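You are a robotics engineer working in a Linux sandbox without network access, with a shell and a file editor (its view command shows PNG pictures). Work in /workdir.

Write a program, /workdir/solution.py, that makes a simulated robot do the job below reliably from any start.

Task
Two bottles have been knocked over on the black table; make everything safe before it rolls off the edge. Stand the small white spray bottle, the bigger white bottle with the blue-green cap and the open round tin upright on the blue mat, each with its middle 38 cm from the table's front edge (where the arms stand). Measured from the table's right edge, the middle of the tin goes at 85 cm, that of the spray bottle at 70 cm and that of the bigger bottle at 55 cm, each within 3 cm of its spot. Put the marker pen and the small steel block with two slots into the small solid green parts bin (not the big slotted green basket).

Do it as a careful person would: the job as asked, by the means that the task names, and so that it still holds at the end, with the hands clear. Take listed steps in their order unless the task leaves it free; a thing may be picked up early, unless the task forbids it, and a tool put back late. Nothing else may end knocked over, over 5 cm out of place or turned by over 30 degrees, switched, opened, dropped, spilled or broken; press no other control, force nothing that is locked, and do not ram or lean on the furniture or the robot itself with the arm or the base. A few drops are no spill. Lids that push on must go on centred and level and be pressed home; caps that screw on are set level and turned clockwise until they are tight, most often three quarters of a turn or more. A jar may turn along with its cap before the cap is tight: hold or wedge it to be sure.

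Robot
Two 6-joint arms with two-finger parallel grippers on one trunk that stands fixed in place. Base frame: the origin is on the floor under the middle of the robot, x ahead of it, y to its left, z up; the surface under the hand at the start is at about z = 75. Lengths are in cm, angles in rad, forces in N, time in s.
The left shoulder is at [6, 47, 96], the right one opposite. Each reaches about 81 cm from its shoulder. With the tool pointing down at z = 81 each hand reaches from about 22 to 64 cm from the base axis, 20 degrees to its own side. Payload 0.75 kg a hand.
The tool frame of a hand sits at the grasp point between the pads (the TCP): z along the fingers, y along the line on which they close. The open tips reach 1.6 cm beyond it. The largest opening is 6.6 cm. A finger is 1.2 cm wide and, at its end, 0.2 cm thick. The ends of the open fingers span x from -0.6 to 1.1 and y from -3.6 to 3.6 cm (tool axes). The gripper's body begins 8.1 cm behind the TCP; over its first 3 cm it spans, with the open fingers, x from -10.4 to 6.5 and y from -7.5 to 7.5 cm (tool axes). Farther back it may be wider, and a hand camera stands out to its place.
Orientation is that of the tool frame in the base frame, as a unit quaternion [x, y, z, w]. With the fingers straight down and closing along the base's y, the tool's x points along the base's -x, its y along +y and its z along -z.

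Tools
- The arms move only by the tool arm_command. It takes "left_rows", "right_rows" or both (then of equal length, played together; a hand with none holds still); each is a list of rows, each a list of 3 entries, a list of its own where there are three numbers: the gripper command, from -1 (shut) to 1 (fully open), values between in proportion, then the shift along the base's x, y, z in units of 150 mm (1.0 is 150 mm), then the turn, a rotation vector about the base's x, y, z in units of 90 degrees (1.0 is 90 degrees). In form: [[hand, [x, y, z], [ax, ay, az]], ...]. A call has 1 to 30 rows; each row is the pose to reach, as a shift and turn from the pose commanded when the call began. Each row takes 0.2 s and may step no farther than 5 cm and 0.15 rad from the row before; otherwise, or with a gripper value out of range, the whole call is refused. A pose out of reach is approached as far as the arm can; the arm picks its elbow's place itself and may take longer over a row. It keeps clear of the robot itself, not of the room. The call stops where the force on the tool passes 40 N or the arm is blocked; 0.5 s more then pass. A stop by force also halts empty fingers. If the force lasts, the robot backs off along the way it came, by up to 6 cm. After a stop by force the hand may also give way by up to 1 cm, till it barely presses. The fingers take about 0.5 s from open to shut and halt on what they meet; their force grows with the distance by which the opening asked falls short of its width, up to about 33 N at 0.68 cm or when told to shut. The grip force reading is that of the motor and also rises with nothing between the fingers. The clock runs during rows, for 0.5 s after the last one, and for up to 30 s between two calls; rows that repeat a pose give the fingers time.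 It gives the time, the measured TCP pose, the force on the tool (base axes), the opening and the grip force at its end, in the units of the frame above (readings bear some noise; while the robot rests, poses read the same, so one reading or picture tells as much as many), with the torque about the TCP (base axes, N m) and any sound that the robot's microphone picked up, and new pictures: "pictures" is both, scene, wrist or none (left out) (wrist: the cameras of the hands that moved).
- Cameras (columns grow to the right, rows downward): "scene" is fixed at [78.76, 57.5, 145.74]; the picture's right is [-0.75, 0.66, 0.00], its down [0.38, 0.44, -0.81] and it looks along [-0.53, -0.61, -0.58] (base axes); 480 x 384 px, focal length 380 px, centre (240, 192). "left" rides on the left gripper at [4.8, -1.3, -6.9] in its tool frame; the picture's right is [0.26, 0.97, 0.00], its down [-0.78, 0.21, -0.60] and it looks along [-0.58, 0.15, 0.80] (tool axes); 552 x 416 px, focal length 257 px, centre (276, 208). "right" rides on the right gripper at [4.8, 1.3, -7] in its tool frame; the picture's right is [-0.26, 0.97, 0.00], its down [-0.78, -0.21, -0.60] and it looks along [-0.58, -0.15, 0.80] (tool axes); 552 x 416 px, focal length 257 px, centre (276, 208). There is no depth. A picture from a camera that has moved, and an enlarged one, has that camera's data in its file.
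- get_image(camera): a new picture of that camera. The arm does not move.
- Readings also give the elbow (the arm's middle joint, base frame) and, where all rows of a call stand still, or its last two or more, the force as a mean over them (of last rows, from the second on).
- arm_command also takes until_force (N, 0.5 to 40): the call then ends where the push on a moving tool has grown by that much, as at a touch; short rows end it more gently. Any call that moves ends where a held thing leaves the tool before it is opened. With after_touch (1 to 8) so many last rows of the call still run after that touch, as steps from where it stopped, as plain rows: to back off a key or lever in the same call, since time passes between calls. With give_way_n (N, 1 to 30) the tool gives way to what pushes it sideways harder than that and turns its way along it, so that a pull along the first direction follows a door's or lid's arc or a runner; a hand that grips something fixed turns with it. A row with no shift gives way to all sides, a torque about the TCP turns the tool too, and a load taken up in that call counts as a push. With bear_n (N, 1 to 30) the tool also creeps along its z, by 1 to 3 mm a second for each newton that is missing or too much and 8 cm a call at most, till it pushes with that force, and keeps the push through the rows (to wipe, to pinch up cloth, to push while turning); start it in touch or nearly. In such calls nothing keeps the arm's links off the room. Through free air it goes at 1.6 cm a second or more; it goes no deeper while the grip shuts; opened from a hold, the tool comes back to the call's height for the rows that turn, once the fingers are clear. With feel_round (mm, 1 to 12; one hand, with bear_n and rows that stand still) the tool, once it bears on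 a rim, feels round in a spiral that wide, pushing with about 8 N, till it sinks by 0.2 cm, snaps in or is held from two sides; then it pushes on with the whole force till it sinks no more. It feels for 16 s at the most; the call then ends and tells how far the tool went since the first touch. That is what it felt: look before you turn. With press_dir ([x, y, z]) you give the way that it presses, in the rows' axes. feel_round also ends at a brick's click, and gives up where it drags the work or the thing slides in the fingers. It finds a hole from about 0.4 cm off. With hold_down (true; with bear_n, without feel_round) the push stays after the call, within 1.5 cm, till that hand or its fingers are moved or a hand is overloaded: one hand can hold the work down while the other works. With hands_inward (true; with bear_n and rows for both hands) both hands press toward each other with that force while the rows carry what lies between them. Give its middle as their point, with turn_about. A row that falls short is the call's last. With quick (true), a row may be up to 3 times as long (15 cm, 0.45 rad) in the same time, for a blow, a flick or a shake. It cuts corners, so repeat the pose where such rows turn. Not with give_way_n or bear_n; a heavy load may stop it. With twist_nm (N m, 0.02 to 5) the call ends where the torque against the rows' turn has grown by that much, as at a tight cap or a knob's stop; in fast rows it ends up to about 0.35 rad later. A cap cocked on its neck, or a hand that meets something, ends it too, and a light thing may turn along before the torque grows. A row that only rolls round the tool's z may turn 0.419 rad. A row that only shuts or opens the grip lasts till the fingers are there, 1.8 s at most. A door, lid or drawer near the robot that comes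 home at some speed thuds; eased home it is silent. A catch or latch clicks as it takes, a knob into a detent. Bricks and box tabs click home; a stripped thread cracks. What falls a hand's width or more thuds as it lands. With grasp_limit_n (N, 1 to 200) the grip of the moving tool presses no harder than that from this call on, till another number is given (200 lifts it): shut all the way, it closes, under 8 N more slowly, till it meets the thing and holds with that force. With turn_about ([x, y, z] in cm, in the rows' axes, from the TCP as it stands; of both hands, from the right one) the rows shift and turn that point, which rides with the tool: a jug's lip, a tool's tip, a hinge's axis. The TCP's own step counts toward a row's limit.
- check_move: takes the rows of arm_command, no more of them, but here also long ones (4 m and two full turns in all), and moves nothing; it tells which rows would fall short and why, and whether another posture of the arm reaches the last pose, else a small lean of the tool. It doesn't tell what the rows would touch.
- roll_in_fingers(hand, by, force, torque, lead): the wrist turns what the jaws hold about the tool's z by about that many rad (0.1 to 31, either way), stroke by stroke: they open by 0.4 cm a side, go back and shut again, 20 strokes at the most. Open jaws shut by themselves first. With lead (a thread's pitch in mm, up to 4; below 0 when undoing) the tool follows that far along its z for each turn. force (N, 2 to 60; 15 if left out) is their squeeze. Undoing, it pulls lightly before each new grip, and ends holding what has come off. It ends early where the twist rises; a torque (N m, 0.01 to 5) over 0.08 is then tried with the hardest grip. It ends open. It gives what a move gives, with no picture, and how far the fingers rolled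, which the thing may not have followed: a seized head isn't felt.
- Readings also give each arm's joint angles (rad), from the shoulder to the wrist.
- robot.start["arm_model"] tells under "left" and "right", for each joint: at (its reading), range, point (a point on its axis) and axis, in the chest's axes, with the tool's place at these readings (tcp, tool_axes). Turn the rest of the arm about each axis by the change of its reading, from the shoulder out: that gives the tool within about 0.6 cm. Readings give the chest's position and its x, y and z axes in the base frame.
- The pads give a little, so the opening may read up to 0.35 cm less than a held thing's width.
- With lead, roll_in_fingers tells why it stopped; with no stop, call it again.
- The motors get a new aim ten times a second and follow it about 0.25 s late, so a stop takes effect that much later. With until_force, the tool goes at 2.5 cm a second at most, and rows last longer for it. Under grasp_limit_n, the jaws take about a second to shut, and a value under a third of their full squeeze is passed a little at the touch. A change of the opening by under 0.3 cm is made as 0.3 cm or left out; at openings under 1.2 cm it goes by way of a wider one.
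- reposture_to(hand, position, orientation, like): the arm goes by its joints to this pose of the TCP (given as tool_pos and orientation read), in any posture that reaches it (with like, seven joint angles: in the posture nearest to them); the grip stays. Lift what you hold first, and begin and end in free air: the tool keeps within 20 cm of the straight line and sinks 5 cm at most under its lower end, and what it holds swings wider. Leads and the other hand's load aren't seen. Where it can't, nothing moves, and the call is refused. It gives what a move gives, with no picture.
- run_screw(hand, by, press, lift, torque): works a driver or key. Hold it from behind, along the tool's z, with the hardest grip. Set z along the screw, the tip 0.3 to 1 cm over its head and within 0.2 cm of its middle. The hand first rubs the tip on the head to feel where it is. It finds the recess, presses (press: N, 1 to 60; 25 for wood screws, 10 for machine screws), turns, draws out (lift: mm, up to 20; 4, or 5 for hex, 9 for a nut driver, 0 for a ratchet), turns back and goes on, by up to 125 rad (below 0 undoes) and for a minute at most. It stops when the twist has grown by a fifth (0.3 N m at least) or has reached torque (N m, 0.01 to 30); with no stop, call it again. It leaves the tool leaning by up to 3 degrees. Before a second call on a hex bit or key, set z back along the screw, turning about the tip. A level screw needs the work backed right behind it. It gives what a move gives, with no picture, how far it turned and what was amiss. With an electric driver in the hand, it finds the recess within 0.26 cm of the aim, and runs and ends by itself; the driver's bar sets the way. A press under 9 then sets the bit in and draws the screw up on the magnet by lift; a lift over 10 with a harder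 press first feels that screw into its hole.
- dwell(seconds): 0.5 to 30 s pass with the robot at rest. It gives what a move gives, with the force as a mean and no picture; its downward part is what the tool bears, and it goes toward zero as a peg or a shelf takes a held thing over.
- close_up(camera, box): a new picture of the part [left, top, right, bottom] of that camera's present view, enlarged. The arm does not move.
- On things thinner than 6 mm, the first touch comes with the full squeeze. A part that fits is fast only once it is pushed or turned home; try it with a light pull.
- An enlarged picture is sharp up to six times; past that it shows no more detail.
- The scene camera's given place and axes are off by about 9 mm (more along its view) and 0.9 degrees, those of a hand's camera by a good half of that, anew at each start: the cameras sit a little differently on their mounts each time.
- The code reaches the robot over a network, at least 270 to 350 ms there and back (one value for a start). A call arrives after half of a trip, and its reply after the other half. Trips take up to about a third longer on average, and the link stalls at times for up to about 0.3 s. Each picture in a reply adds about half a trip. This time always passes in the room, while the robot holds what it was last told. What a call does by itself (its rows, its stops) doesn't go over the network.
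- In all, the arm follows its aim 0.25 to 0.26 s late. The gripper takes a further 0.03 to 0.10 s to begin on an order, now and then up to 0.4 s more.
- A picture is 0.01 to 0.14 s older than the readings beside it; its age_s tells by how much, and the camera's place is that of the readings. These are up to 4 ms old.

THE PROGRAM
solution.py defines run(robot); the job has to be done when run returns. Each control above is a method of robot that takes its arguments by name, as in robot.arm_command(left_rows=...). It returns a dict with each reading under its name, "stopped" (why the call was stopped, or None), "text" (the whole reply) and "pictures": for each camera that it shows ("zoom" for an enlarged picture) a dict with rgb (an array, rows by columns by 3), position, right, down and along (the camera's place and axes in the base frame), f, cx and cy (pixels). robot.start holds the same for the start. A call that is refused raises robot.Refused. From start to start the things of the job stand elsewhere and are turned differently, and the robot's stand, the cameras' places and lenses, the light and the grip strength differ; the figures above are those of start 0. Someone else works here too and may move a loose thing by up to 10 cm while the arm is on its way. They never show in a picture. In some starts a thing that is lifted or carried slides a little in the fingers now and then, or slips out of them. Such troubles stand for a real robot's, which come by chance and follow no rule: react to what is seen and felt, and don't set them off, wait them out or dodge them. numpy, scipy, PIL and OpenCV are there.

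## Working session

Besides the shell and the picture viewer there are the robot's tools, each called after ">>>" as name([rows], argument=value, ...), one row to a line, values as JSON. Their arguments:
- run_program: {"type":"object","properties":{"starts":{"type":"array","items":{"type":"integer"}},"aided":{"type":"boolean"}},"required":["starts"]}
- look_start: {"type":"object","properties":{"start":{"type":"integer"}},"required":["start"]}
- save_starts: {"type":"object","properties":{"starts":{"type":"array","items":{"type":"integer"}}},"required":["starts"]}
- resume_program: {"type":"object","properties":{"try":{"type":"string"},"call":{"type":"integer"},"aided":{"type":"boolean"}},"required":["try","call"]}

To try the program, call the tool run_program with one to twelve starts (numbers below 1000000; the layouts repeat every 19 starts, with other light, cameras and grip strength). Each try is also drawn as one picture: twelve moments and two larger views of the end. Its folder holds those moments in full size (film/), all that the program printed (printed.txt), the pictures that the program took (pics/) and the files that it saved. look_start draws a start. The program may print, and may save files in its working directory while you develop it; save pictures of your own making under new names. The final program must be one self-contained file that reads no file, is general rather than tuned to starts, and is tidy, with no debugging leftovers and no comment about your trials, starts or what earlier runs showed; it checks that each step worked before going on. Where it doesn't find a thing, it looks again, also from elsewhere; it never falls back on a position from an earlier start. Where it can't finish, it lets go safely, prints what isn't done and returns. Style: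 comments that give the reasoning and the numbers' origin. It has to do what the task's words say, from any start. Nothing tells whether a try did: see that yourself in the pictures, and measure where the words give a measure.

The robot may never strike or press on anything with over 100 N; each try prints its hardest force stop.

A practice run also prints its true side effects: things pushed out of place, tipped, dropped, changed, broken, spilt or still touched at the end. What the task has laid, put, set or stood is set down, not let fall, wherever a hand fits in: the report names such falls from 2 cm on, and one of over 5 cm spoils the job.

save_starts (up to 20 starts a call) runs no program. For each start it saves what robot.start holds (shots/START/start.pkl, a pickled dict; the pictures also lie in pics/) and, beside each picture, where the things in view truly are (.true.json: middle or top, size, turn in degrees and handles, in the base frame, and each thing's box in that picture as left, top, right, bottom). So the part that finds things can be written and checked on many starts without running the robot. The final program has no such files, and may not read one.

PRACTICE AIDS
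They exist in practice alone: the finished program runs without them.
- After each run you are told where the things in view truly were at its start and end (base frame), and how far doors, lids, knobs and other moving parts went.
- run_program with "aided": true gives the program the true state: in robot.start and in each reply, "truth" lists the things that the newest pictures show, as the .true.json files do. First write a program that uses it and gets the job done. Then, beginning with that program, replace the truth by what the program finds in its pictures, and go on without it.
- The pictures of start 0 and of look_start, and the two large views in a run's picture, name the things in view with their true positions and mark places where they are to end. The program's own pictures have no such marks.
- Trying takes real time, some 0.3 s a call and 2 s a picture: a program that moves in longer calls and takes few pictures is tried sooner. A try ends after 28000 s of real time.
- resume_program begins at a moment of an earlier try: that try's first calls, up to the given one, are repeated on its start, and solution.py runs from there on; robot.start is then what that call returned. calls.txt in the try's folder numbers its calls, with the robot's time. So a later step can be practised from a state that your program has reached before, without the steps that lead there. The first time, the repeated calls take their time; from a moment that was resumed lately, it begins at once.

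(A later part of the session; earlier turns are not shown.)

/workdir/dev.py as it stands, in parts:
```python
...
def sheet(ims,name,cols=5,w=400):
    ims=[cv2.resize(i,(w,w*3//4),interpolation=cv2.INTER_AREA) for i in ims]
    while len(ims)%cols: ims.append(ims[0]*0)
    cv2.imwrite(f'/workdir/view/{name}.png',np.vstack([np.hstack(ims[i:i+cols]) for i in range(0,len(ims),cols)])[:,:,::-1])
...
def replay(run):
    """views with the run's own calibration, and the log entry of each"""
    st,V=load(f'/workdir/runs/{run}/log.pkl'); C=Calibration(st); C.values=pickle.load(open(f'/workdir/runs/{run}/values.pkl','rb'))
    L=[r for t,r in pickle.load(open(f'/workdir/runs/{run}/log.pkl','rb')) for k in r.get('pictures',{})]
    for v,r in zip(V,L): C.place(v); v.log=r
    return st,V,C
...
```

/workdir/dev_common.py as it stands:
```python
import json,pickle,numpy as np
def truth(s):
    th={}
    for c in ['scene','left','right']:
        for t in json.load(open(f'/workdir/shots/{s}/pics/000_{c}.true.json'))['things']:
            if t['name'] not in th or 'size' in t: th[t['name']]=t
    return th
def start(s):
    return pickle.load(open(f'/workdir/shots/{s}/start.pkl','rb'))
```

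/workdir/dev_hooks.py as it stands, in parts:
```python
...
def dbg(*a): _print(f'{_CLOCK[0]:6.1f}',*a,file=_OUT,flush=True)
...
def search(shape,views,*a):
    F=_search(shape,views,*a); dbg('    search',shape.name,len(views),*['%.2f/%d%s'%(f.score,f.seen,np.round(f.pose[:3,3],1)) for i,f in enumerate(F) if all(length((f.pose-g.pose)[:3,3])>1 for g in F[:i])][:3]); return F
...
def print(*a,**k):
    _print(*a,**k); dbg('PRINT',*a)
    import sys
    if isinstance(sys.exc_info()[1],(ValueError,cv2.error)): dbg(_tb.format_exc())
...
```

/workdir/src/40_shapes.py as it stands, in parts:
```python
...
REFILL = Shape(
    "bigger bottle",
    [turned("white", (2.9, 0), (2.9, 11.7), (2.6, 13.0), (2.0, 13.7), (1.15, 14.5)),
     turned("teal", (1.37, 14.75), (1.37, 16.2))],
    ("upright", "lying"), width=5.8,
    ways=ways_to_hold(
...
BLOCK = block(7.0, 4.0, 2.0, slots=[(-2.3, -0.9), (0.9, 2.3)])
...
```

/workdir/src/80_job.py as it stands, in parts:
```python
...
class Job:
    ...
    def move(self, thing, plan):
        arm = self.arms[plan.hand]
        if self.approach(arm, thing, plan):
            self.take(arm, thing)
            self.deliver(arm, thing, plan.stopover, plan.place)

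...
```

```bash
cd /workdir && awk '/MOVE bigger/{f=1} f' runs/026_start310/dbg.txt | grep -v "fit  \|search" | head -34 | cut -c1-170; python - <<'EOF'
from dev import *
st,V,C=replay('026_start310')
I=[i for i,v in enumerate(V) if v.log.get('current')==REFILL.name and v.tag in('approach','deliver','lower','inspect','locate','watch')][:9]
print([(i,V[i].tag) for i in I]); sheet([V[i].rgb for i in I[2:8]],'t33',3,440)
EOF
```

```text
 153.8 MOVE bigger bottle [ 46.9  -24.84  77.9 ] lying right cost 1.8 t80 open 6.6 stop None
 161.0       l 23 at [ 26.15  61.89 107.9 ] miss [ 0.16 -0.11 -0.1 ] gap 6.58 F [11.5, 7.0, 4.3] cmd [-0.53 -0.08  0.65] way --+-+- L [ 2 -2  0  2  0  0]
 165.2       r 16 at [ 48.78 -24.4   86.74] miss [0.11 0.06 0.11] gap 6.6 F [-18.0, -9.0, -0.4] cmd [0.31 0.36 0.51] way ++-+-+ L [0 0 0 0 0 0]
 166.6       r 2 at [ 48.83 -24.3   86.58] miss [ 0.15  0.17 -0.05] gap 6.6 F [-18.7, -8.7, -0.1] cmd [0.26 0.25 0.66] way ++-+-+ L [0 0 0 0 0 0]
 166.6   PIC 35 approach ['right']
 168.7       r 3 at [ 47.72 -24.16  83.67] miss [-0.03  0.06 -0.05] gap 6.6 F [4.5, 1.4, 5.9] cmd [0.05 0.16 0.25] way ++++-- L [0 0 0 0 0 0]
 168.7   PIC 36 approach ['right']
 170.8       r 3 at [ 46.98 -24.05  80.83] miss [-0.02  0.12  0.02] gap 6.6 F [4.6, 2.0, 5.5] cmd [0.05 0.11 0.17] way ++++-- L [0 0 0 0 0 0]
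 170.8   PIC 37 approach ['right']
 172.9       r 3 at [ 46.16 -24.1   77.77] miss [-0.05 -0.04 -0.13] gap 6.6 F [-2.4, -3.1, 3.9] cmd [0.09 0.27 0.32] way ++++-- L [0 0 0 0 0 0]
 172.9   PIC 38 approach ['right']
 175.1       r 2 at [ 45.98 -24.04  77.55] miss [-0.23  0.01 -0.35] gap 5.28 F [-7.8, -3.6, 3.0] cmd [0.27 0.21 0.54] way ++++-- L [0 0 0 0 0 0]
 176.6       r 3 at [ 45.87 -23.98  80.59] miss [-0.11  0.06 -0.46] gap 5.28 F [-0.2, -0.3, -10.6] cmd [0.85 0.53 2.77] way +--+++ L [0 0 0 0 0 0]
 182.1       r 23 at [56.37 -7.15 84.96] miss [-0.14  0.16 -0.53] gap 5.02 F [-6.9, -8.4, 3.9] cmd [0.3  0.43 1.4 ] way ++---+ L [0 0 0 0 0 0]
 183.8       r 4 at [56.41 -7.1  85.05] miss [-0.11  0.21 -0.45] gap 5.02 F [-5.3, -6.9, -2.2] cmd [0.45 0.41 2.7 ] way +----+ L [-2  0  2 -3  4 -5]
 185.5       r 4 at [56.32 -7.21 84.88] miss [-0.2   0.09 -0.62] gap 5.02 F [8.1, 9.3, -6.3] cmd [0.44 0.19 2.73] way +-+--+ L [-3 -4  0 -6  9 -3]
 187.2       r 4 at [56.42 -7.33 85.18] miss [-0.1  -0.02 -0.31] gap 5.02 F [8.8, 10.6, -6.2] cmd [0.45 0.25 2.8 ] way +-+--+ L [-5 -9 -1 -7 12 -4]
 187.2 PRINT Trouble: the fingers are 5.0 cm apart, which does not fit the bigger bottle.
 188.6 TEXT arm_command ['heard: thud']
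 188.6       r 2 at [56.4  -7.34 85.2 ] miss [-0.11 -0.03 -0.3 ] gap 6.6 F [7.9, 10.3, -7.9] cmd [0.46 0.26 2.78] way +-+--+ L [-5 -9 -1 -7 12 -4]
 191.8       r 11 at [47.67 -7.47 86.97] miss [ 0.13 -0.1   0.19] gap 6.6 F [4.4, 6.1, -2.0] cmd [0.09 0.18 1.56] way +-++++ L [-5 -9 -1  0  0 -4]
 191.8   PIC 39 watch ['zoom']
 197.4       r 20 at [ 45.37 -10.58 100.06] miss [-0.25 -0.26  0.16] gap 6.6 F [-0.4, 0.8, -6.3] cmd [0.2  0.04 2.93] way ---+-- L [ 0 -9  5  0 12  0]
 197.4   PIC 40 locate ['right']
 197.4   PIC 41 locate ['zoom']
 202.2       r 14 at [ 42.05 -15.48  96.8 ] miss [-0.06 -0.06  0.31] gap 6.6 F [-0.6, 0.0, 3.3] cmd [ 0.05 -0.11  0.01] way -+++-- L [ 0 -4 -1  0 12  0]
 202.2   PIC 42 locate ['right']
 202.2   PIC 43 locate ['zoom']
 202.2 NOTE bigger bottle 16.2 [65.58  1.19 77.9 ] lying placed False [56.52 -7.31]
 202.2 MOVE tin [33.5  14.31 78.3 ] upright left cost 0.5 t0 open 2.5 stop None
 208.5       r 16 at [ 26.05 -62.05 108.23] miss [ 0.05 -0.05  0.23] gap 6.6 F [4.7, -2.8, -3.5] cmd [-0.45 -0.01  0.86] way ----+- L [ 0 -9  5 -7  0  0]
 212.8       l 17 at [31.56 17.72 89.85] miss [-0.19  0.37 -0.15] gap 6.58 F [-4.6, 6.2, 3.1] cmd [ 0.09 -0.45  0.29] way ++++-+ L [-1 -2  0  0  5 -2]
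 214.2       l 2 at [31.56 17.48 89.77] miss [-0.18  0.13 -0.23] gap 2.52 F [1.9, -0.7, 4.6] cmd [ 0.08 -0.21  0.38] way ++++-+ L [-1 -2  0  0  5 -2]
 215.4       l 1 at [31.74 17.28 90.01] miss [-0.01 -0.07  0.01] gap 2.52 F [-7.8, 10.2, -2.3] cmd [ 0.31 -0.42  0.62] way ++-+-+ L [-1 -2 -2 -2  7  0]
[(35, 'approach'), (36, 'approach'), (37, 'approach'), (38, 'approach'), (39, 'watch'), (40, 'locate'), (41, 'locate'), (42, 'locate'), (43, 'locate')]
```

View /workdir/view/t33.png

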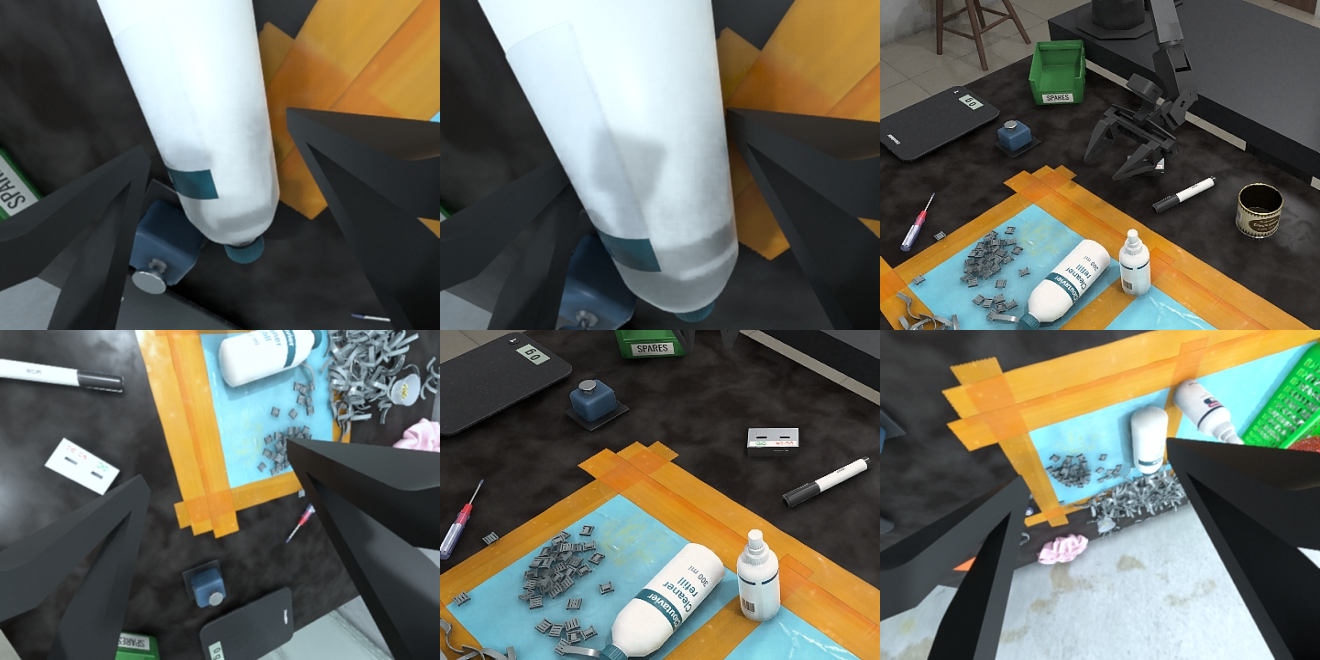

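```bash
cd /workdir && python - <<'EOF'
import glob,re,collections,numpy as np
g=collections.defaultdict(list)
for f in sorted(glob.glob('runs/01[7-9]*/dbg.txt')+glob.glob('runs/02*/dbg.txt')):
    key=None; L=open(f).read().splitlines()
    for i,l in enumerate(L):
        m=re.search(r'MOVE (.*?) \[.*\] (\w+) (\w+) cost',l)
        if m: key=(m[1],m[2])
        if 'LOWER' in l:
            g[key].append(float(re.search(r'gap (\S+)',next(x for x in L[i:] if ' gap ' in x))[1]))
for k,v in g.items(): print(k,len(v),np.sort(v)[[0,1,2,len(v)//2,-1]])
EOF
for r in 308 315; do echo == $r; grep -A400 "PRACTICE" runs/026_start$r/dbg.txt | grep "NOTE\|MOVE\|PRINT\|search" | head -22 | cut -c1-150; done; python - <<'EOF'
from dev import *
ims=[]
for r in('308','309','315'):
    st,V,C=replay('026_start'+r); I=[v for v in V if v.tag=='locate']
    k=next(i for i,v in enumerate(V) if v.tag=='locate' and v.log.get('current')==BLOCK.name); ims+=[V[k].rgb,V[k+2].rgb,V[k+3].rgb]
sheet(ims,'t33',3,400)
EOF
```

```text
('spray bottle', 'lying') 26 [3.95 3.96 3.98 4.1  4.22]
('bigger bottle', 'upright') 49 [5.14 5.15 5.16 5.36 5.58]
('tin', 'upright') 54 [0.18 0.18 0.19 0.29 0.4 ]
('marker pen', 'lying') 84 [1.54 1.54 1.54 1.56 1.59]
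('steel block', 'upright') 55 [1.93 1.95 3.92 3.96 4.  ]
('spray bottle', 'upright') 36 [4.   4.02 4.03 4.16 4.25]
== 308
 359.7 PRINT PRACTICE DROP steel block [ 35. -34.  87.]
 361.3 PRINT Trouble: practice.
 372.5     search steel block 4 0.40/180[ 35.  -35.   77.1] 0.40/174[ 35.2 -36.7  76.9] 0.30/170[ 35.4 -32.7  78.3]
 372.5     search steel block 4 0.46/188[ 35.7 -32.8  79.4] 0.38/218[ 34.  -36.7  77. ] 0.39/176[ 35.2 -34.6  77.7]
 372.5     search steel block 4 0.47/129[ 35.  -32.6  78.4] 0.46/128[ 35.1 -34.7  77.3] 0.46/130[ 35.2 -36.7  76.9]
 372.5     search steel block 4 0.46/127[ 35.2 -34.6  77.7] 0.45/128[ 35.3 -36.5  77.2] 0.43/134[ 35.3 -32.5  78.8]
 372.5     search steel block 4 0.57/118[ 34.1 -35.5  75.8] 0.34/97[ 36.6 -29.5  78.3] 0.26/118[ 36.2 -28.   78.8]
 372.5     search steel block 4 0.54/126[ 34.3 -34.9  78.7] 0.53/115[ 38.  -33.1  81. ] 0.47/138[ 35.4 -34.5  79.2]
 372.5     search steel block 4 0.56/85[ 37.2 -31.8  80.8] 0.51/93[ 36.2 -31.5  80.7] 0.47/93[ 37.  -33.3  79.7]
 372.5     search steel block 4 0.54/85[ 37.3 -31.6  80.9] 0.48/88[ 32.5 -33.6  79.2] 0.45/95[ 37.9 -32.   79.5]
 372.5     search steel block 4 0.57/176[ 45.8 -51.6  76. ] 0.44/175[ 47.4 -51.8  76. ] 0.37/123[ 38.1 -32.3  76. ]
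 372.5     search steel block 4 0.66/132[ 45.9 -51.7  76. ] 0.50/131[ 47.2 -51.7  76. ] 0.63/36[ 17.  -17.6  76. ]
 372.5     search steel block 4 0.72/108[ 19.2 -28.8  77. ] 0.66/113[ 19.2 -29.8  77. ] 0.57/134[ 19.2 -38.2  77. ]
 372.5     search steel block 4 0.60/70[ 20.5 -27.2  78.5] 0.57/69[ 20.6 -29.7  78.5] 0.65/42[ 20.5 -16.4  78.5]
 382.0     search steel block 6 0.45/298[ 34.4 -37.2  76.5] 0.45/255[ 35.6 -33.4  78.8] 0.39/271[ 35.1 -34.7  77.5]
 382.0     search steel block 6 0.46/278[ 35.6 -33.2  79.1] 0.34/276[ 35.4 -35.2  77.9] 0.28/253[ 36.7 -33.1  79. ]
 382.0     search steel block 6 0.45/201[ 35.1 -35.   77.2] 0.47/171[ 35.4 -33.6  78.4] 0.42/203[ 35.3 -36.6  77.1]
 382.0     search steel block 6 0.47/209[ 36.  -32.7  79.6] 0.23/224[ 34.  -35.9  77.1] 0.13/174[ 37.9 -31.   77.6]
 382.0     search steel block 6 0.56/117[ 32.5 -36.9  75.1] 0.44/166[ 35.6 -36.3  76.3] 0.41/162[ 34.6 -36.7  76.6]
 382.0     search steel block 6 0.38/132[ 36.9 -30.2  77.9] 0.25/142[ 38.3 -30.8  78.5] 0.20/181[ 37.8 -32.7  77.7]
 382.0     search steel block 6 0.54/138[ 36.3 -31.4  80.7] 0.48/129[ 38.2 -32.4  79.3] 0.47/129[ 38.9 -31.   80.8]
 382.0     search steel block 6 0.59/129[ 37.5 -31.4  81.1] 0.45/141[ 38.  -32.2  79.4] 0.42/135[ 32.5 -33.8  78.9]
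== 315
 356.0 PRINT PRACTICE DROP steel block [ 32. -27.  89.]
 357.6 PRINT Trouble: practice.
 362.6 PRINT The parts bin is not where it was.
 370.2     search steel block 4 0.58/78[ 17.4 -29.8  76. ] 0.57/80[ 17.4 -39.4  76. ] 0.47/118[ 19.4 -28.3  76. ]
 370.2     search steel block 4 0.49/126[ 29.  -31.9  76. ] 0.56/48[ 17.4 -39.3  76. ] 0.45/66[ 18.5 -40.   76. ]
 370.2     search steel block 4 0.80/76[ 19.7 -39.9  77. ] 0.72/74[ 19.7 -30.1  77. ] 0.49/143[ 28.9 -32.4  77. ]
 370.2     search steel block 4 0.66/50[ 21.5 -41.4  78.5] 0.66/50[ 21.5 -43.   78.5] 0.63/50[ 21.5 -38.9  78.5]
 370.2     search steel block 4
 370.2     search steel block 4
 370.2     search steel block 4
 370.2     search steel block 4
 370.2     search steel block 4
 370.2     search steel block 4
 370.2     search steel block 4
 370.2     search steel block 4
 376.8     search steel block 6 0.57/133[ 17.4 -42.4  76. ] 0.51/160[ 17.4 -30.   76. ] 0.41/183[ 19.6 -41.6  76. ]
 376.8     search steel block 6 0.49/198[ 29.  -31.8  76. ] 0.58/80[ 17.3 -42.5  76. ] 0.43/115[ 18.5 -40.   76. ]
 376.8     search steel block 6 0.78/124[ 19.7 -41.8  77. ] 0.57/214[ 29.  -32.5  77. ] 0.79/118[ 19.6 -43.5  77. ]
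 376.8     search steel block 6 0.50/143[ 29.2 -31.4  78.5] 0.67/75[ 21.5 -41.5  78.5] 0.67/75[ 21.5 -43.   78.5]
 376.8 NOTE steel block 4.0 [ 19.64 -45.01  77.  ] upright placed False None
 383.5     search parts bin 4 0.78/857[ 28.8 -34.3  78.8] 0.32/666[ 20.9 -39.3  78.7] 0.26/691[ 33.6 -28.2  78.7]
 383.5 NOTE parts bin 7.5 [ 28.79 -34.35  78.75] upright placed False NoneTraceback (most recent call last):
  File "<stdin>", line 10, in <module>
IndexError: index 2 is out of bounds for axis 0 with size 2
```

View /workdir/view/t33.png

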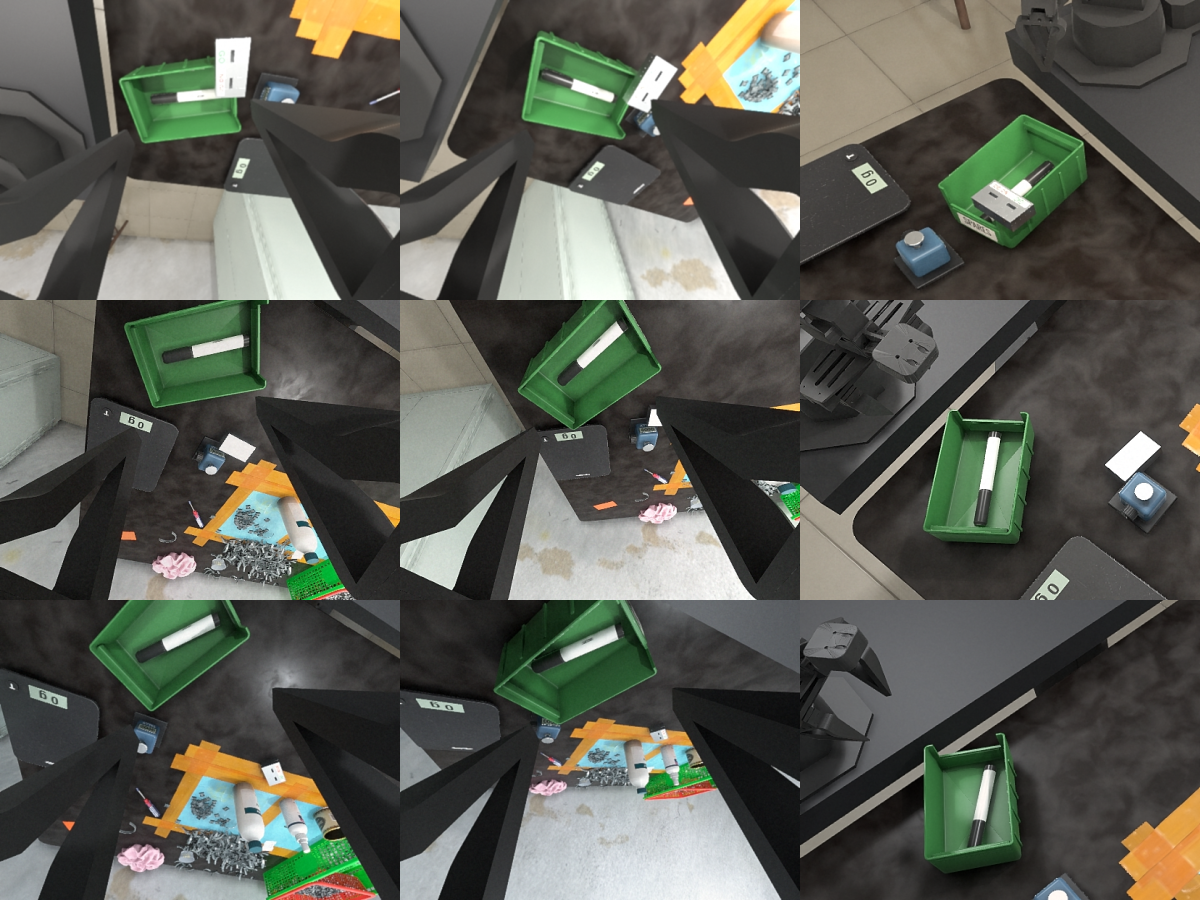

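```bash
cd /workdir && wc -l src/*.py && cat src/00_head.py src/50_arm.py
```

```text
    95 src/00_head.py
    93 src/10_kin.py
    50 src/15_body.py
    92 src/20_view.py
   171 src/30_cal.py
   192 src/40_shapes.py
   207 src/45_fit.py
    87 src/47_table.py
   179 src/50_arm.py
   353 src/60_plan.py
   188 src/70_eyes.py
   305 src/80_job.py
  2012 total
"""Stand two bottles and a tin on their spots and put a pen and a block into the parts bin.

The program first photographs the table from a ring of poses. The table's own texture ties the
pictures together, which calibrates both arms and all cameras. It then measures the table's edges,
fits a shape model of each thing to the pictures, and moves the things one by one: plan a grasp
that is free of collisions, look again from close by, grip, carry, set down by touch, and check.
Lengths are in cm, angles in rad and forces in N; places are in the robot's base frame.
"""
import functools
import itertools
from dataclasses import dataclass, field, replace
from typing import NamedTuple

import cv2
import numpy as np
from scipy import ndimage
from scipy.spatial.transform import Rotation

TABLE_Z = 75.0  # from the robot's description; the calibration takes the table top as this plane
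UP = np.array([0.0, 0.0, 1.0])
HANDS = ("left", "right")
MIRROR = {"right": 1.0, "left": -1.0}  # the left arm is the right one mirrored in y


class Mishap(Exception):
    """A step did not come out as planned."""


class Dropped(Mishap):
    """The held thing has left the fingers."""


# A picture that gives a fit no hold ends in one of the latter two; that must not leave a thing in the air either.
TROUBLES = (Mishap, ValueError, cv2.error)


# ---------------------------------------------------------------------------------- geometry
def turn_z(angle):
    """Rotation matrices about z, for one angle or an array of them."""
    c, s = np.cos(angle), np.sin(angle)
    out = np.zeros(np.shape(angle) + (3, 3))
    out[..., 0, 0], out[..., 0, 1], out[..., 1, 0], out[..., 1, 1], out[..., 2, 2] = c, -s, s, c, 1
    return out


def turn_y(angle):
    """Rotation matrices about y, for one angle or an array of them."""
    c, s = np.cos(angle), np.sin(angle)
    out = np.zeros(np.shape(angle) + (3, 3))
    out[..., 0, 0], out[..., 0, 2], out[..., 2, 0], out[..., 2, 2], out[..., 1, 1] = c, s, -s, c, 1
    return out


def frame(rotation, place):
    """4 x 4 poses from rotations and places (both may be arrays of them)."""
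    place = np.asarray(place, float)
    out = np.zeros(np.broadcast_shapes(rotation.shape[:-2], place.shape[:-1]) + (4, 4))
    out[..., :3, :3], out[..., :3, 3], out[..., 3, 3] = rotation, place, 1
    return out


def nudge(six):
    """The pose that shifts by the first three numbers and turns by the last three."""
    return frame(cv2.Rodrigues(np.array(six[3:], float))[0], six[:3])


def shifted(pose, by):
    """Poses moved by a vector given in the base's axes."""
    return frame(pose[..., :3, :3], pose[..., :3, 3] + by)


def carry(pose, points):
    """Points (n x 3) given in a pose's frame, in the outer frame; poses may be stacked."""
    return points @ np.swapaxes(pose[..., :3, :3], -1, -2) + pose[..., None, :3, 3]


def turn_between(start, end):
    """Rotation vector, in the base's axes, that leads from one pose's attitude to another's."""
    return Rotation.from_matrix(end[:3, :3] @ start[:3, :3].T).as_rotvec()


def tool_attitude(heading, tilt, roll=0.0):
    """Fingers down, leaned by `tilt` toward `heading`, then rolled about their own axis."""
    return turn_z(heading) @ turn_y(np.pi - np.asarray(tilt)) @ turn_z(roll)


def length(vectors):
    return np.linalg.norm(vectors, axis=-1)


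def ramp(value, zero, one):
    """Goes evenly from 0 to 1 as the value goes from `zero` to `one`."""
    return np.clip((value - zero) / (one - zero), 0, 1)


# ------------------------------------------------------------------------------ moving the arms
class Rig:
    """The robot and its newest readings."""

    def __init__(self, robot):
        self.robot, self.joints, self.gaps, self.forces = robot, {}, {}, {}
        self._note(robot.start)

    def _note(self, reply):
        for hand in HANDS:
            if f"{hand}_joint angles" in reply:
                self.joints[hand] = np.array(reply[f"{hand}_joint angles"])[JOINTS]
                self.gaps[hand], self.forces[hand] = reply[f"{hand}_finger_gap"], reply[f"{hand}_force"]

    def call(self, control, **arguments):
        try:
            reply = getattr(self.robot, control)(**arguments)
        except self.robot.Refused as refusal:
            raise Mishap(f"{control} was refused: {refusal}") from refusal
        self._note(reply)
        return reply

    def views(self, reply):
        return [View(picture, "scene" if name == "zoom" else name, dict(self.joints), dict(self.gaps))
                for name, picture in reply["pictures"].items()]


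class Arm:
    """Moves one arm along joint paths, commanding ahead of them by what sag and friction take."""

    ROW_TIME = 0.2

    def __init__(self, rig, hand, model):
        self.rig, self.hand, self.model = rig, hand, model
        self.goal = self.q  # where the joints are meant to be
        self.aim = None  # what they were last told; None if the robot has changed that by itself
        self.way = np.ones(6)  # each joint's last direction
        self.learnt = {1: np.zeros(6), -1: np.zeros(6)}  # additions to the lead, by direction
        self.opening = OPEN

    @property
    def q(self):
        return self.rig.joints[self.hand]

    @property
    def gap(self):
        return self.rig.gaps[self.hand]

    @property
    def pose(self):
        return self.model.true_tool(self.q)

    @property
    def target(self):
        return self.model.true_tool(self.goal)

    def holds(self, shape):
        """Whether the shut fingers stand as far apart as this thing is wide; the pads give a little."""
        return max(shape.width - 0.7, 0.1) < self.gap < shape.width + 0.5

    def miss(self):
        """How far the TCP is from where it is meant to be."""
        return (self.pose - self.target)[:3, 3]

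    def _lead(self, q, way):
        """Command less resting angle, as measured on this arm; the shoulder's grows with its load."""
        reach = self.model.reach(q)
        up = np.array([3, 6 - 0.22 * reach, 1, 3, 5, 5]) / 1000 + self.learnt[1]
        down = np.array([-3, -0.85 * reach, -15, -3, -5, -4]) / 1000 + self.learnt[-1]
        return np.where(way > 0, up, down)

    def _anchor(self):
        """Rows count from the last command, so make that known by commanding the present pose."""
        aim = self.q + (self._lead(self.q, 1) + self._lead(self.q, -1)) / 2
        pose = self.model.tool(aim)
        self.rig.call("reposture_to", hand=self.hand, position=pose[:3, 3].tolist(),
                      orientation=Rotation.from_matrix(pose[:3, :3]).as_quat().tolist(),
                      like=np.insert(aim, 2, 0).tolist())
        self.aim = aim

    def _in_rows(self, aims):
        """Split the steps that a change of lead has made longer than a row may be (5 cm, 0.15 rad)."""
        rows = [self.aim]
        for aim in aims:
            before, after = self.model.tool(rows[-1]), self.model.tool(aim)
            size = max(length(after[:3, 3] - before[:3, 3]) / 4.7, length(turn_between(before, after)) / 0.14)
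            rows += list(np.linspace(rows[-1], aim, int(size) + 2)[1:])
        return rows[1:]

    def _play(self, aims):
        """Send joint aims as rows; a stop ends in a Mishap."""
        while aims:
            if self.aim is None:
                self._anchor()
            origin, aims = self.model.tool(self.aim), self._in_rows(aims)
            batch, aims = aims[:30], aims[30:]
            poses = self.model.tool(np.array(batch))
            rows = [[2 * self.opening / OPEN - 1, ((pose[:3, 3] - origin[:3, 3]) / 15).tolist(),
                     (turn_between(origin, pose) / (np.pi / 2)).tolist()] for pose in poses]
            stopped = self.rig.call("arm_command", **{f"{self.hand}_rows": rows})["stopped"]
            if stopped:
                self.aim, self.goal = None, self.q
                raise (Dropped if "left the tool" in stopped else Mishap)(f"the {self.hand} arm stopped: {stopped}")
            # The robot pulls back a command that is left about 5 cm ahead of the hand.
            self.aim = batch[-1] if length((poses[-1] - self.model.tool(self.q))[:3, 3]) < 4.6 else None

    def _arrive(self, aims):
        """Play aims that end at the goal, and leave the command close to the hand."""
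        if self.way[1] < 0 and self.model.reach(self.goal) > 50:
            # Far out, raising the shoulder takes 4 to 5 cm of lead; once it is there, friction holds it with less.
            aims = aims + 2 * aims[-1:] + [aims[-1] + [0, 0.02, 0, 0, 0, 0]]
        self._play(aims)

    def follow(self, path, speed):
        """Drive along a joint path, with no part of the hand much faster than `speed`."""
        path = np.vstack([self.goal, path])
        tools = self.model.tool(path)
        turns = Rotation.from_matrix(tools[1:, :3, :3] @ np.swapaxes(tools[:-1, :3, :3], 1, 2)).magnitude()
        # Rows needed for each piece, by its length, its turn and its fastest joint; a row may turn 0.15 rad.
        needs = np.maximum.reduce([length(np.diff(tools[:, :3, 3], axis=0)) / (speed * self.ROW_TIME),
                                   turns / min(0.12, 0.012 * speed), np.abs(np.diff(path, axis=0)).max(1) / 0.12])
        marks = np.append(0, np.cumsum(needs + 1e-9))
        stops = np.linspace(0, marks[-1], int(np.ceil(marks[-1])) + 1)[1:]
        aims, turned_at = [], self.goal
        for q in np.column_stack([np.interp(stops, marks, joint) for joint in path.T]):
            # A joint counts as reversed only once it has to go back by a noticeable angle.
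            reverses = (q - turned_at) * self.way < -0.002
            self.way = np.where(reverses, -self.way, self.way)
            turned_at = np.where((q - turned_at) * self.way > 0, q, turned_at)
            aims.append(q + self._lead(q, self.way))
        self.goal = path[-1]
        self._arrive(aims)

    def straight(self, pose):
        """Move the tool to a pose along a straight line, slowly, as this is done among the things."""
        start = self.target
        shares = np.linspace(0, 1, int(length(pose[:3, 3] - start[:3, 3])) + 2)[1:, None]
        turns = Rotation.from_rotvec(shares * turn_between(start, pose)).as_matrix()
        path = self.model.motors(frame(turns @ start[:3, :3], start[:3, 3] + shares * (pose - start)[:3, 3]))
        if self.model.room(path).min() < -0.15 or np.abs(np.diff(np.vstack([self.q, path]), axis=0)).max() > 0.6:
            raise Mishap(f"a straight move is out of the {self.hand} arm's range")
        self.follow(path, 6.0)

    def settle(self, tolerance=0.25, limit=1.5):
        """Take out what is left of the error; one beyond `limit` means that something is in the way."""
        for _ in range(3):
            miss, error = length(self.miss()), self.goal - self.q
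            if miss > limit:
                self.aim, self.goal, self.learnt = None, self.q, {way: np.zeros(6) for way in self.learnt}
                raise Mishap(f"the {self.hand} hand is {miss:.1f} cm off its way")
            if miss < tolerance:
                return
            for way in self.learnt:
                self.learnt[way] = np.clip(self.learnt[way] + 0.6 * error * (self.way == way), -0.015, 0.015)
            self.way = np.where(error * self.way * self.model.LEVERS < -0.2, -self.way, self.way)
            self._arrive([self.goal + self._lead(self.goal, self.way)])

    def touch_down(self, depth):
        """Go on down in steps till something bears the hand, and stop pressing; False if nothing does."""
        start, free_lag, free_force = self.target, self.miss()[2], self.rig.forces[self.hand][2]
        # The arm is the softer the farther it reaches: far out a touch shows as lag, close by as force.
        # While the joints keep their direction, their friction changes the force by 4 N at most.
        step = 0.009 * self.model.reach(self.q)
        for gone in np.arange(step, depth, step):
            self.straight(shifted(start, -gone * UP))
            if self.miss()[2] - free_lag > 0.9 * step or self.rig.forces[self.hand][2] - free_force > 7:
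                self.goal = self.q
                self._arrive([self.goal + self._lead(self.goal, self.way)])
                return True
        return False

    def grip(self, opening):
        """Set the fingers and give them time to get there."""
        if self.aim is None:
            self._anchor()
        self.opening = opening
        self._play([self.aim] * 2)
```

```bash
cd /workdir && cat src/80_job.py
```

```text
# ------------------------------------------------------------------------------------ the job
FROM_FRONT = 38.0  # the task's measures from the table's edges
FROM_RIGHT = {SPRAY: 70.0, REFILL: 55.0, TIN: 85.0}
ORDER = (SPRAY, REFILL, TIN, PEN, BLOCK)
# Poses of the right hand for looking over the table: x, y, z, heading, tilt and roll in degrees.
# They work every joint, which the calibration needs. The first is also where an idle arm waits.
SURVEY = [(26, -62, 108, 0, -12, 0), (22, -24, 110, 10, -6, 0), (24, -6, 110, 20, 0, 0),
          (42, -8, 108, 45, 20, 135), (50, -8, 102, 75, 45, 110), (44, -46, 108, 0, 10, 160),
          (50, -25, 102, -10, 45, -110), (40, -30, 112, 25, 10, -70)]
SURVEY_SHIFTS = np.array([(0, 0, 0), (-2, -5, 3), (3, -2, -2)])  # each further tour looks from elsewhere


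class Job:
    """Does the task step by step, always from what the newest pictures show."""

    def __init__(self, robot):
        self.rig = Rig(robot)
        self.calibration = Calibration(robot.start)
        self.arms = {hand: Arm(self.rig, hand, self.calibration.arms[hand]) for hand in HANDS}
        self.things = {shape: Thing(shape) for shape in ORDER + (BIN,)}
        self.planner = Planner(self.arms, self.things)
        self.eyes = Eyes(self.rig, self.calibration, self.planner)
        self.active = self.arms["left"]  # the arm that has to be parked before the other one moves
        self.held = self.grasp = None  # the thing in its fingers, and the tool's pose in that thing's frame
        self.tours = 0

    def run(self):
        # Five moves do the job; the rest is for detours and for trying again.
        for _ in range(30):
            try:
                if not self.step():
                    break
            except TROUBLES as mishap:
                print(f"Trouble: {mishap}.")
                self.recover(mishap)
        self.finish()

    def step(self):
        """Do the next thing that is needed; False once there is none."""
        if self.planner.table is None:
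            return self.survey()
        self.eyes.watch()
        for thing in self.things.values():
            while thing.pose is None and thing.searches < 3:
                self.locate(thing)
        for shape in ORDER:
            thing = self.things[shape]
            if thing.pose is not None and not thing.placed and thing.tries < 6 and self.planner.has_goal(thing):
                move = self.planner.next_move(thing)
                if move:
                    thing.tries += 1
                    self.move(*move)
                    return True
        # The last look is taken with the hands out of the way.
        parking = self.active is not None
        self.park()
        return parking

    def finish(self):
        """Leave the hands empty and clear, and tell how far the job got."""
        try:
            if self.held:
                self.let_go()
            self.park()
        except TROUBLES as mishap:
            print(f"The hand could not be parked: {mishap}.")
        undone = [self.things[shape] for shape in ORDER if not self.things[shape].placed]
        for thing in undone:
            reason = "was not found" if thing.pose is None else "is not in its place"
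            print(f"Not done: the {thing.shape.name} {reason}.")
        if not undone:
            print("All five things are in their places.")

    # ---- getting about
    @staticmethod
    def survey_posture(arm, index, shift=0):
        mirror, pose = MIRROR[arm.hand], np.array(SURVEY[index], float)
        attitude = tool_attitude(*np.radians(pose[3:]) * [mirror, 1, mirror])
        return arm.model.motors(frame(attitude, (pose[:3] + shift) * [1, mirror, 1]))

    def travel(self, arm, posture):
        """Take an arm to a posture by a free way. Only one arm is out at a time, so the two can't meet."""
        if self.active is not arm:
            self.park()
        self.active = arm
        load = self.held and carry(np.linalg.inv(self.grasp), self.held.shape.points)
        path = self.planner.route(arm.model, arm.q, posture, max(arm.gap, arm.opening), self.held, load)
        arm.follow(path, 12.0 if self.held else 18.0)

    def park(self):
        if self.active:
            self.travel(self.active, self.survey_posture(self.active, 0))
            self.active = None

    # ---- finding the things
    def look_from(self, arm, postures):
        views = []
        for posture in postures:
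            self.travel(arm, posture)
            if arm.opening < OPEN:
                arm.grip(OPEN)
            views.append(self.eyes.wrist(arm.hand))
        return views

    def tour(self):
        """Pictures of the whole table from both hands and from the fixed camera."""
        shift, views = SURVEY_SHIFTS[self.tours % len(SURVEY_SHIFTS)], []
        self.tours += 1
        for arm in (self.arms["right"], self.arms["left"]):
            views += self.look_from(arm, [self.survey_posture(arm, index, shift) for index in range(len(SURVEY))])
        self.park()
        return views + [self.eyes.scene(np.array([40, y, TABLE_Z + 3]), 62) for y in (-36, 0, 36)]

    def survey(self):
        """Calibrate, measure the table and find the things; False if it is no use trying again."""
        views = (self.rig.views(self.rig.robot.start) if self.tours == 0 else []) + self.tour()
        table = self.planner.table = measure_table(views) if self.calibration.fit(views) else None
        if table is None:
            print("The pictures did not give the table's edges.")
            return self.tours < len(SURVEY_SHIFTS)
        for shape, distance in FROM_RIGHT.items():
            self.things[shape].spot = table.spot(FROM_FRONT, distance)
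        self.eyes.find(list(self.things.values()), views)
        self.planner.fixed += find_clutter(views, table, self.things[BIN].pose)
        return True

    def locate(self, thing):
        """Look for a lost thing: from above the place where it was, and failing that all over the table."""
        thing.searches += 1
        if thing.hint is None or thing.searches > 1:
            self.eyes.find([each for each in self.things.values() if each.pose is None], self.tour())
            return
        # The nearer arm looks, with 15 cm allowed to the one that is out already.
        arm = min(self.arms.values(),
                  key=lambda each: length(each.model.shoulder - thing.hint) - 15 * (each is self.active))
        views = []
        for posture in self.planner.viewpoints(arm, thing.hint)[:3]:
            views += self.look_from(arm, [posture]) + [self.eyes.scene(thing.hint, 50)]
            if len(views) > 2:
                self.eyes.find([thing], views, 22.0)  # a push of 10 cm, or a fall and a short roll
            if thing.pose is not None:
                return

    # ---- one move
    def move(self, thing, plan):
        arm = self.arms[plan.hand]
        if self.approach(arm, thing, plan):
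            self.take(arm, thing)
            self.deliver(arm, thing, plan.stopover, plan.place)

    def approach(self, arm, thing, plan):
        """Bring the open fingers round a thing, looking at each stage; False if something has moved."""
        planned = thing.pose
        try:
            self.travel(arm, arm.model.motors(backed(plan.pick, BACK)))
            arm.grip(plan.opening)
            for stage, back in enumerate((BACK, 6.0, 3.0, 0.0)):
                if stage:
                    arm.straight(backed(thing.pose @ np.linalg.inv(planned) @ plan.pick, back))
                arm.settle()
                view = self.eyes.wrist(arm.hand)
                there = (self.eyes.check(thing, view, refine=True)
                         and (stage > 0 or self.eyes.check_all(view, but=thing)))
                # The plan's clearances allow for a correction of about a centimetre.
                if not there or length(thing.pose[:3, 3] - planned[:3, 3]) > 1.2:
                    arm.straight(backed(arm.pose, BACK - back))
                    return False
        except Mishap:
            self.planner.shunned.append(plan.pick)
            thing.lose()
            raise
        return True

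    def take(self, arm, thing):
        """Shut the fingers on a thing and lift it."""
        # As they shut, the fingers turn its length square to them and centre it; the tin is held by its wall.
        grasp = np.linalg.inv(thing.pose) @ arm.pose
        closing = grasp[:3, 1] * ([1, 1, 0] if thing.shape.round else [0, 1, 1])
        closing /= length(closing)
        squared = Rotation.from_rotvec(np.cross(grasp[:3, 1], closing)).as_matrix() @ grasp[:3, :3]
        self.grasp = frame(squared, grasp[:3, 3] - closing @ grasp[:3, 3] * (thing.shape is not TIN) * closing)
        self.held, thing.placed = thing, False
        arm.grip(0.0)
        self.check_hold(arm)
        arm.straight(shifted(arm.pose, Planner.PICK_LIFT * UP))
        self.check_hold(arm)

    def check_hold(self, arm):
        """Make sure by the fingers' gap that the thing is still held, and move its pose along."""
        if not arm.holds(self.held.shape):
            raise Dropped(f"the fingers are {arm.gap:.1f} cm apart, which does not fit the {self.held.shape.name}")
        self.held.pose = arm.pose @ np.linalg.inv(self.grasp)

    def deliver(self, arm, thing, wish, place=None):
        """Take the held thing to the pose wished (None for its goal), set it down and look at it."""
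        shape, bin_ = thing.shape, self.things[BIN]
        into_bin = wish is None and thing.spot is None
        for _ in range(4):
            if place is None:
                _, place, into_bin = self.planner.onward(arm, thing, [self.grasp], wish)
            above = shifted(place, Planner.place_lift(into_bin) * UP)
            self.travel(arm, arm.model.motors(above))
            arm.settle()
            self.check_hold(arm)
            views = [self.eyes.wrist(arm.hand), self.eyes.scene(place[:3, 3], 45)]
            thing.pose = self.eyes.in_hand(arm, thing, views)
            grasps = [np.linalg.inv(thing.pose) @ arm.pose, self.grasp]
            if into_bin:
                self.eyes.check(bin_, views[0], refine=True)
            if not self.eyes.check_all(views[1], but=thing) or bin_.pose is None:
                self.eyes.find([each for each in self.things.values() if each.pose is None], views, 15.0)
            # What the pictures showed gives a better place; a small correction is made on the way down.
            first = place
            self.grasp, place, into_bin = self.planner.onward(arm, thing, grasps, wish)
            if length(place[:3, 3] - first[:3, 3]) < 1.5 and length(turn_between(first, place)) < 0.15:
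                break
        else:
            raise Mishap(f"the {shape.name} keeps shifting")
        self.lower(arm, place, into_bin)
        arm.grip(Planner.release_gap(shape, into_bin))
        self.held = None
        arm.straight(backed(arm.pose, BACK))
        self.inspect(arm, thing, into_bin)

    def lower(self, arm, place, into_bin):
        """Bring the held thing down to its place till it rests."""
        arm.straight(shifted(place, Planner.place_lift(into_bin) * UP))
        if into_bin:
            # Just inside the rim, make sure that the way is free and the bin still there.
            arm.straight(shifted(place, (BIN.height - 2) * UP))
            arm.settle(0.3, 1.0)
            if not self.eyes.check(self.things[BIN], self.eyes.wrist(arm.hand)):
                raise Mishap("the bin has been moved")
        # The block may meet the pen, 1.8 cm above the bin's floor.
        doubt = 3.0 if into_bin and self.held.shape in BLOCKS else 1.2
        arm.straight(shifted(place, doubt * UP))
        if arm.miss()[2] > 0.9:
            raise Mishap(f"the {self.held.shape.name} met something on its way down")
        rests = arm.touch_down(doubt + 2.5)
        self.check_hold(arm)
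        if not rests:
            raise Mishap(f"the {self.held.shape.name} met no support")

    def inspect(self, arm, thing, into_bin):
        """See how a thing has come to rest; if that does not show, it is lost and will be looked for."""
        view, released = self.eyes.wrist(arm.hand), thing.pose
        if into_bin:
            thing.lose()
            self.eyes.find_in_bin(thing, [view], Eyes.SURE)
            return
        heading = released[:3, 2 if thing.stance() == "lying" else 0]
        thing.pose = thing.shape.resting(thing.stance(), *released[:2, 3], np.arctan2(heading[1], heading[0]))
        if self.eyes.check(thing, view, refine=True):
            self.eyes.note(thing, thing.shape, thing.pose)

    # ---- when something goes wrong
    def recover(self, mishap):
        """Come back to empty fingers in free air."""
        arm, thing = self.active, self.held
        try:
            if thing and not isinstance(mishap, Dropped) and arm.holds(thing.shape):
                self.put_aside(arm, thing)
            elif thing:
                self.release(arm)
            elif arm and arm.pose[2, 3] < TABLE_Z + 20:
                arm.straight(backed(arm.pose, BACK))
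        except TROUBLES as further:
            print(f"More trouble: {further}.")
            if self.held:
                self.finish_holding(further)

    def put_aside(self, arm, thing):
        """Lift the held thing clear of what it met and set it down at a free place."""
        in_bin = self.eyes.in_bin(arm.pose[:3, 3])
        arm.straight(shifted(arm.pose, Planner.place_lift(in_bin) * UP))
        self.check_hold(arm)
        self.deliver(arm, thing, next(self.planner.stopovers(thing), None))

    def finish_holding(self, mishap):
        """Get rid of a thing that could not be put aside either."""
        try:
            if isinstance(mishap, Dropped):
                self.release(self.active)
            else:
                self.let_go()
        except TROUBLES as further:
            print(f"The hand is stuck: {further}.")

    def let_go(self):
        """As a last resort, lower the held thing right where it is till it rests, and let go."""
        arm = self.active
        arm.straight(shifted(arm.pose, -0.7 * UP))
        arm.touch_down(arm.pose[2, 3] - TABLE_Z)
        self.release(arm)

    def release(self, arm):
        """Open the fingers and withdraw; the thing may have fallen or rolled, so it has to be looked for."""
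        thing, self.held = self.held, None
        thing.lose(arm.pose[:3, 3])
        arm.grip(Planner.release_gap(thing.shape, self.eyes.in_bin(arm.pose[:3, 3])))
        arm.straight(backed(arm.pose, BACK))


def run(robot):
    Job(robot).run()
```

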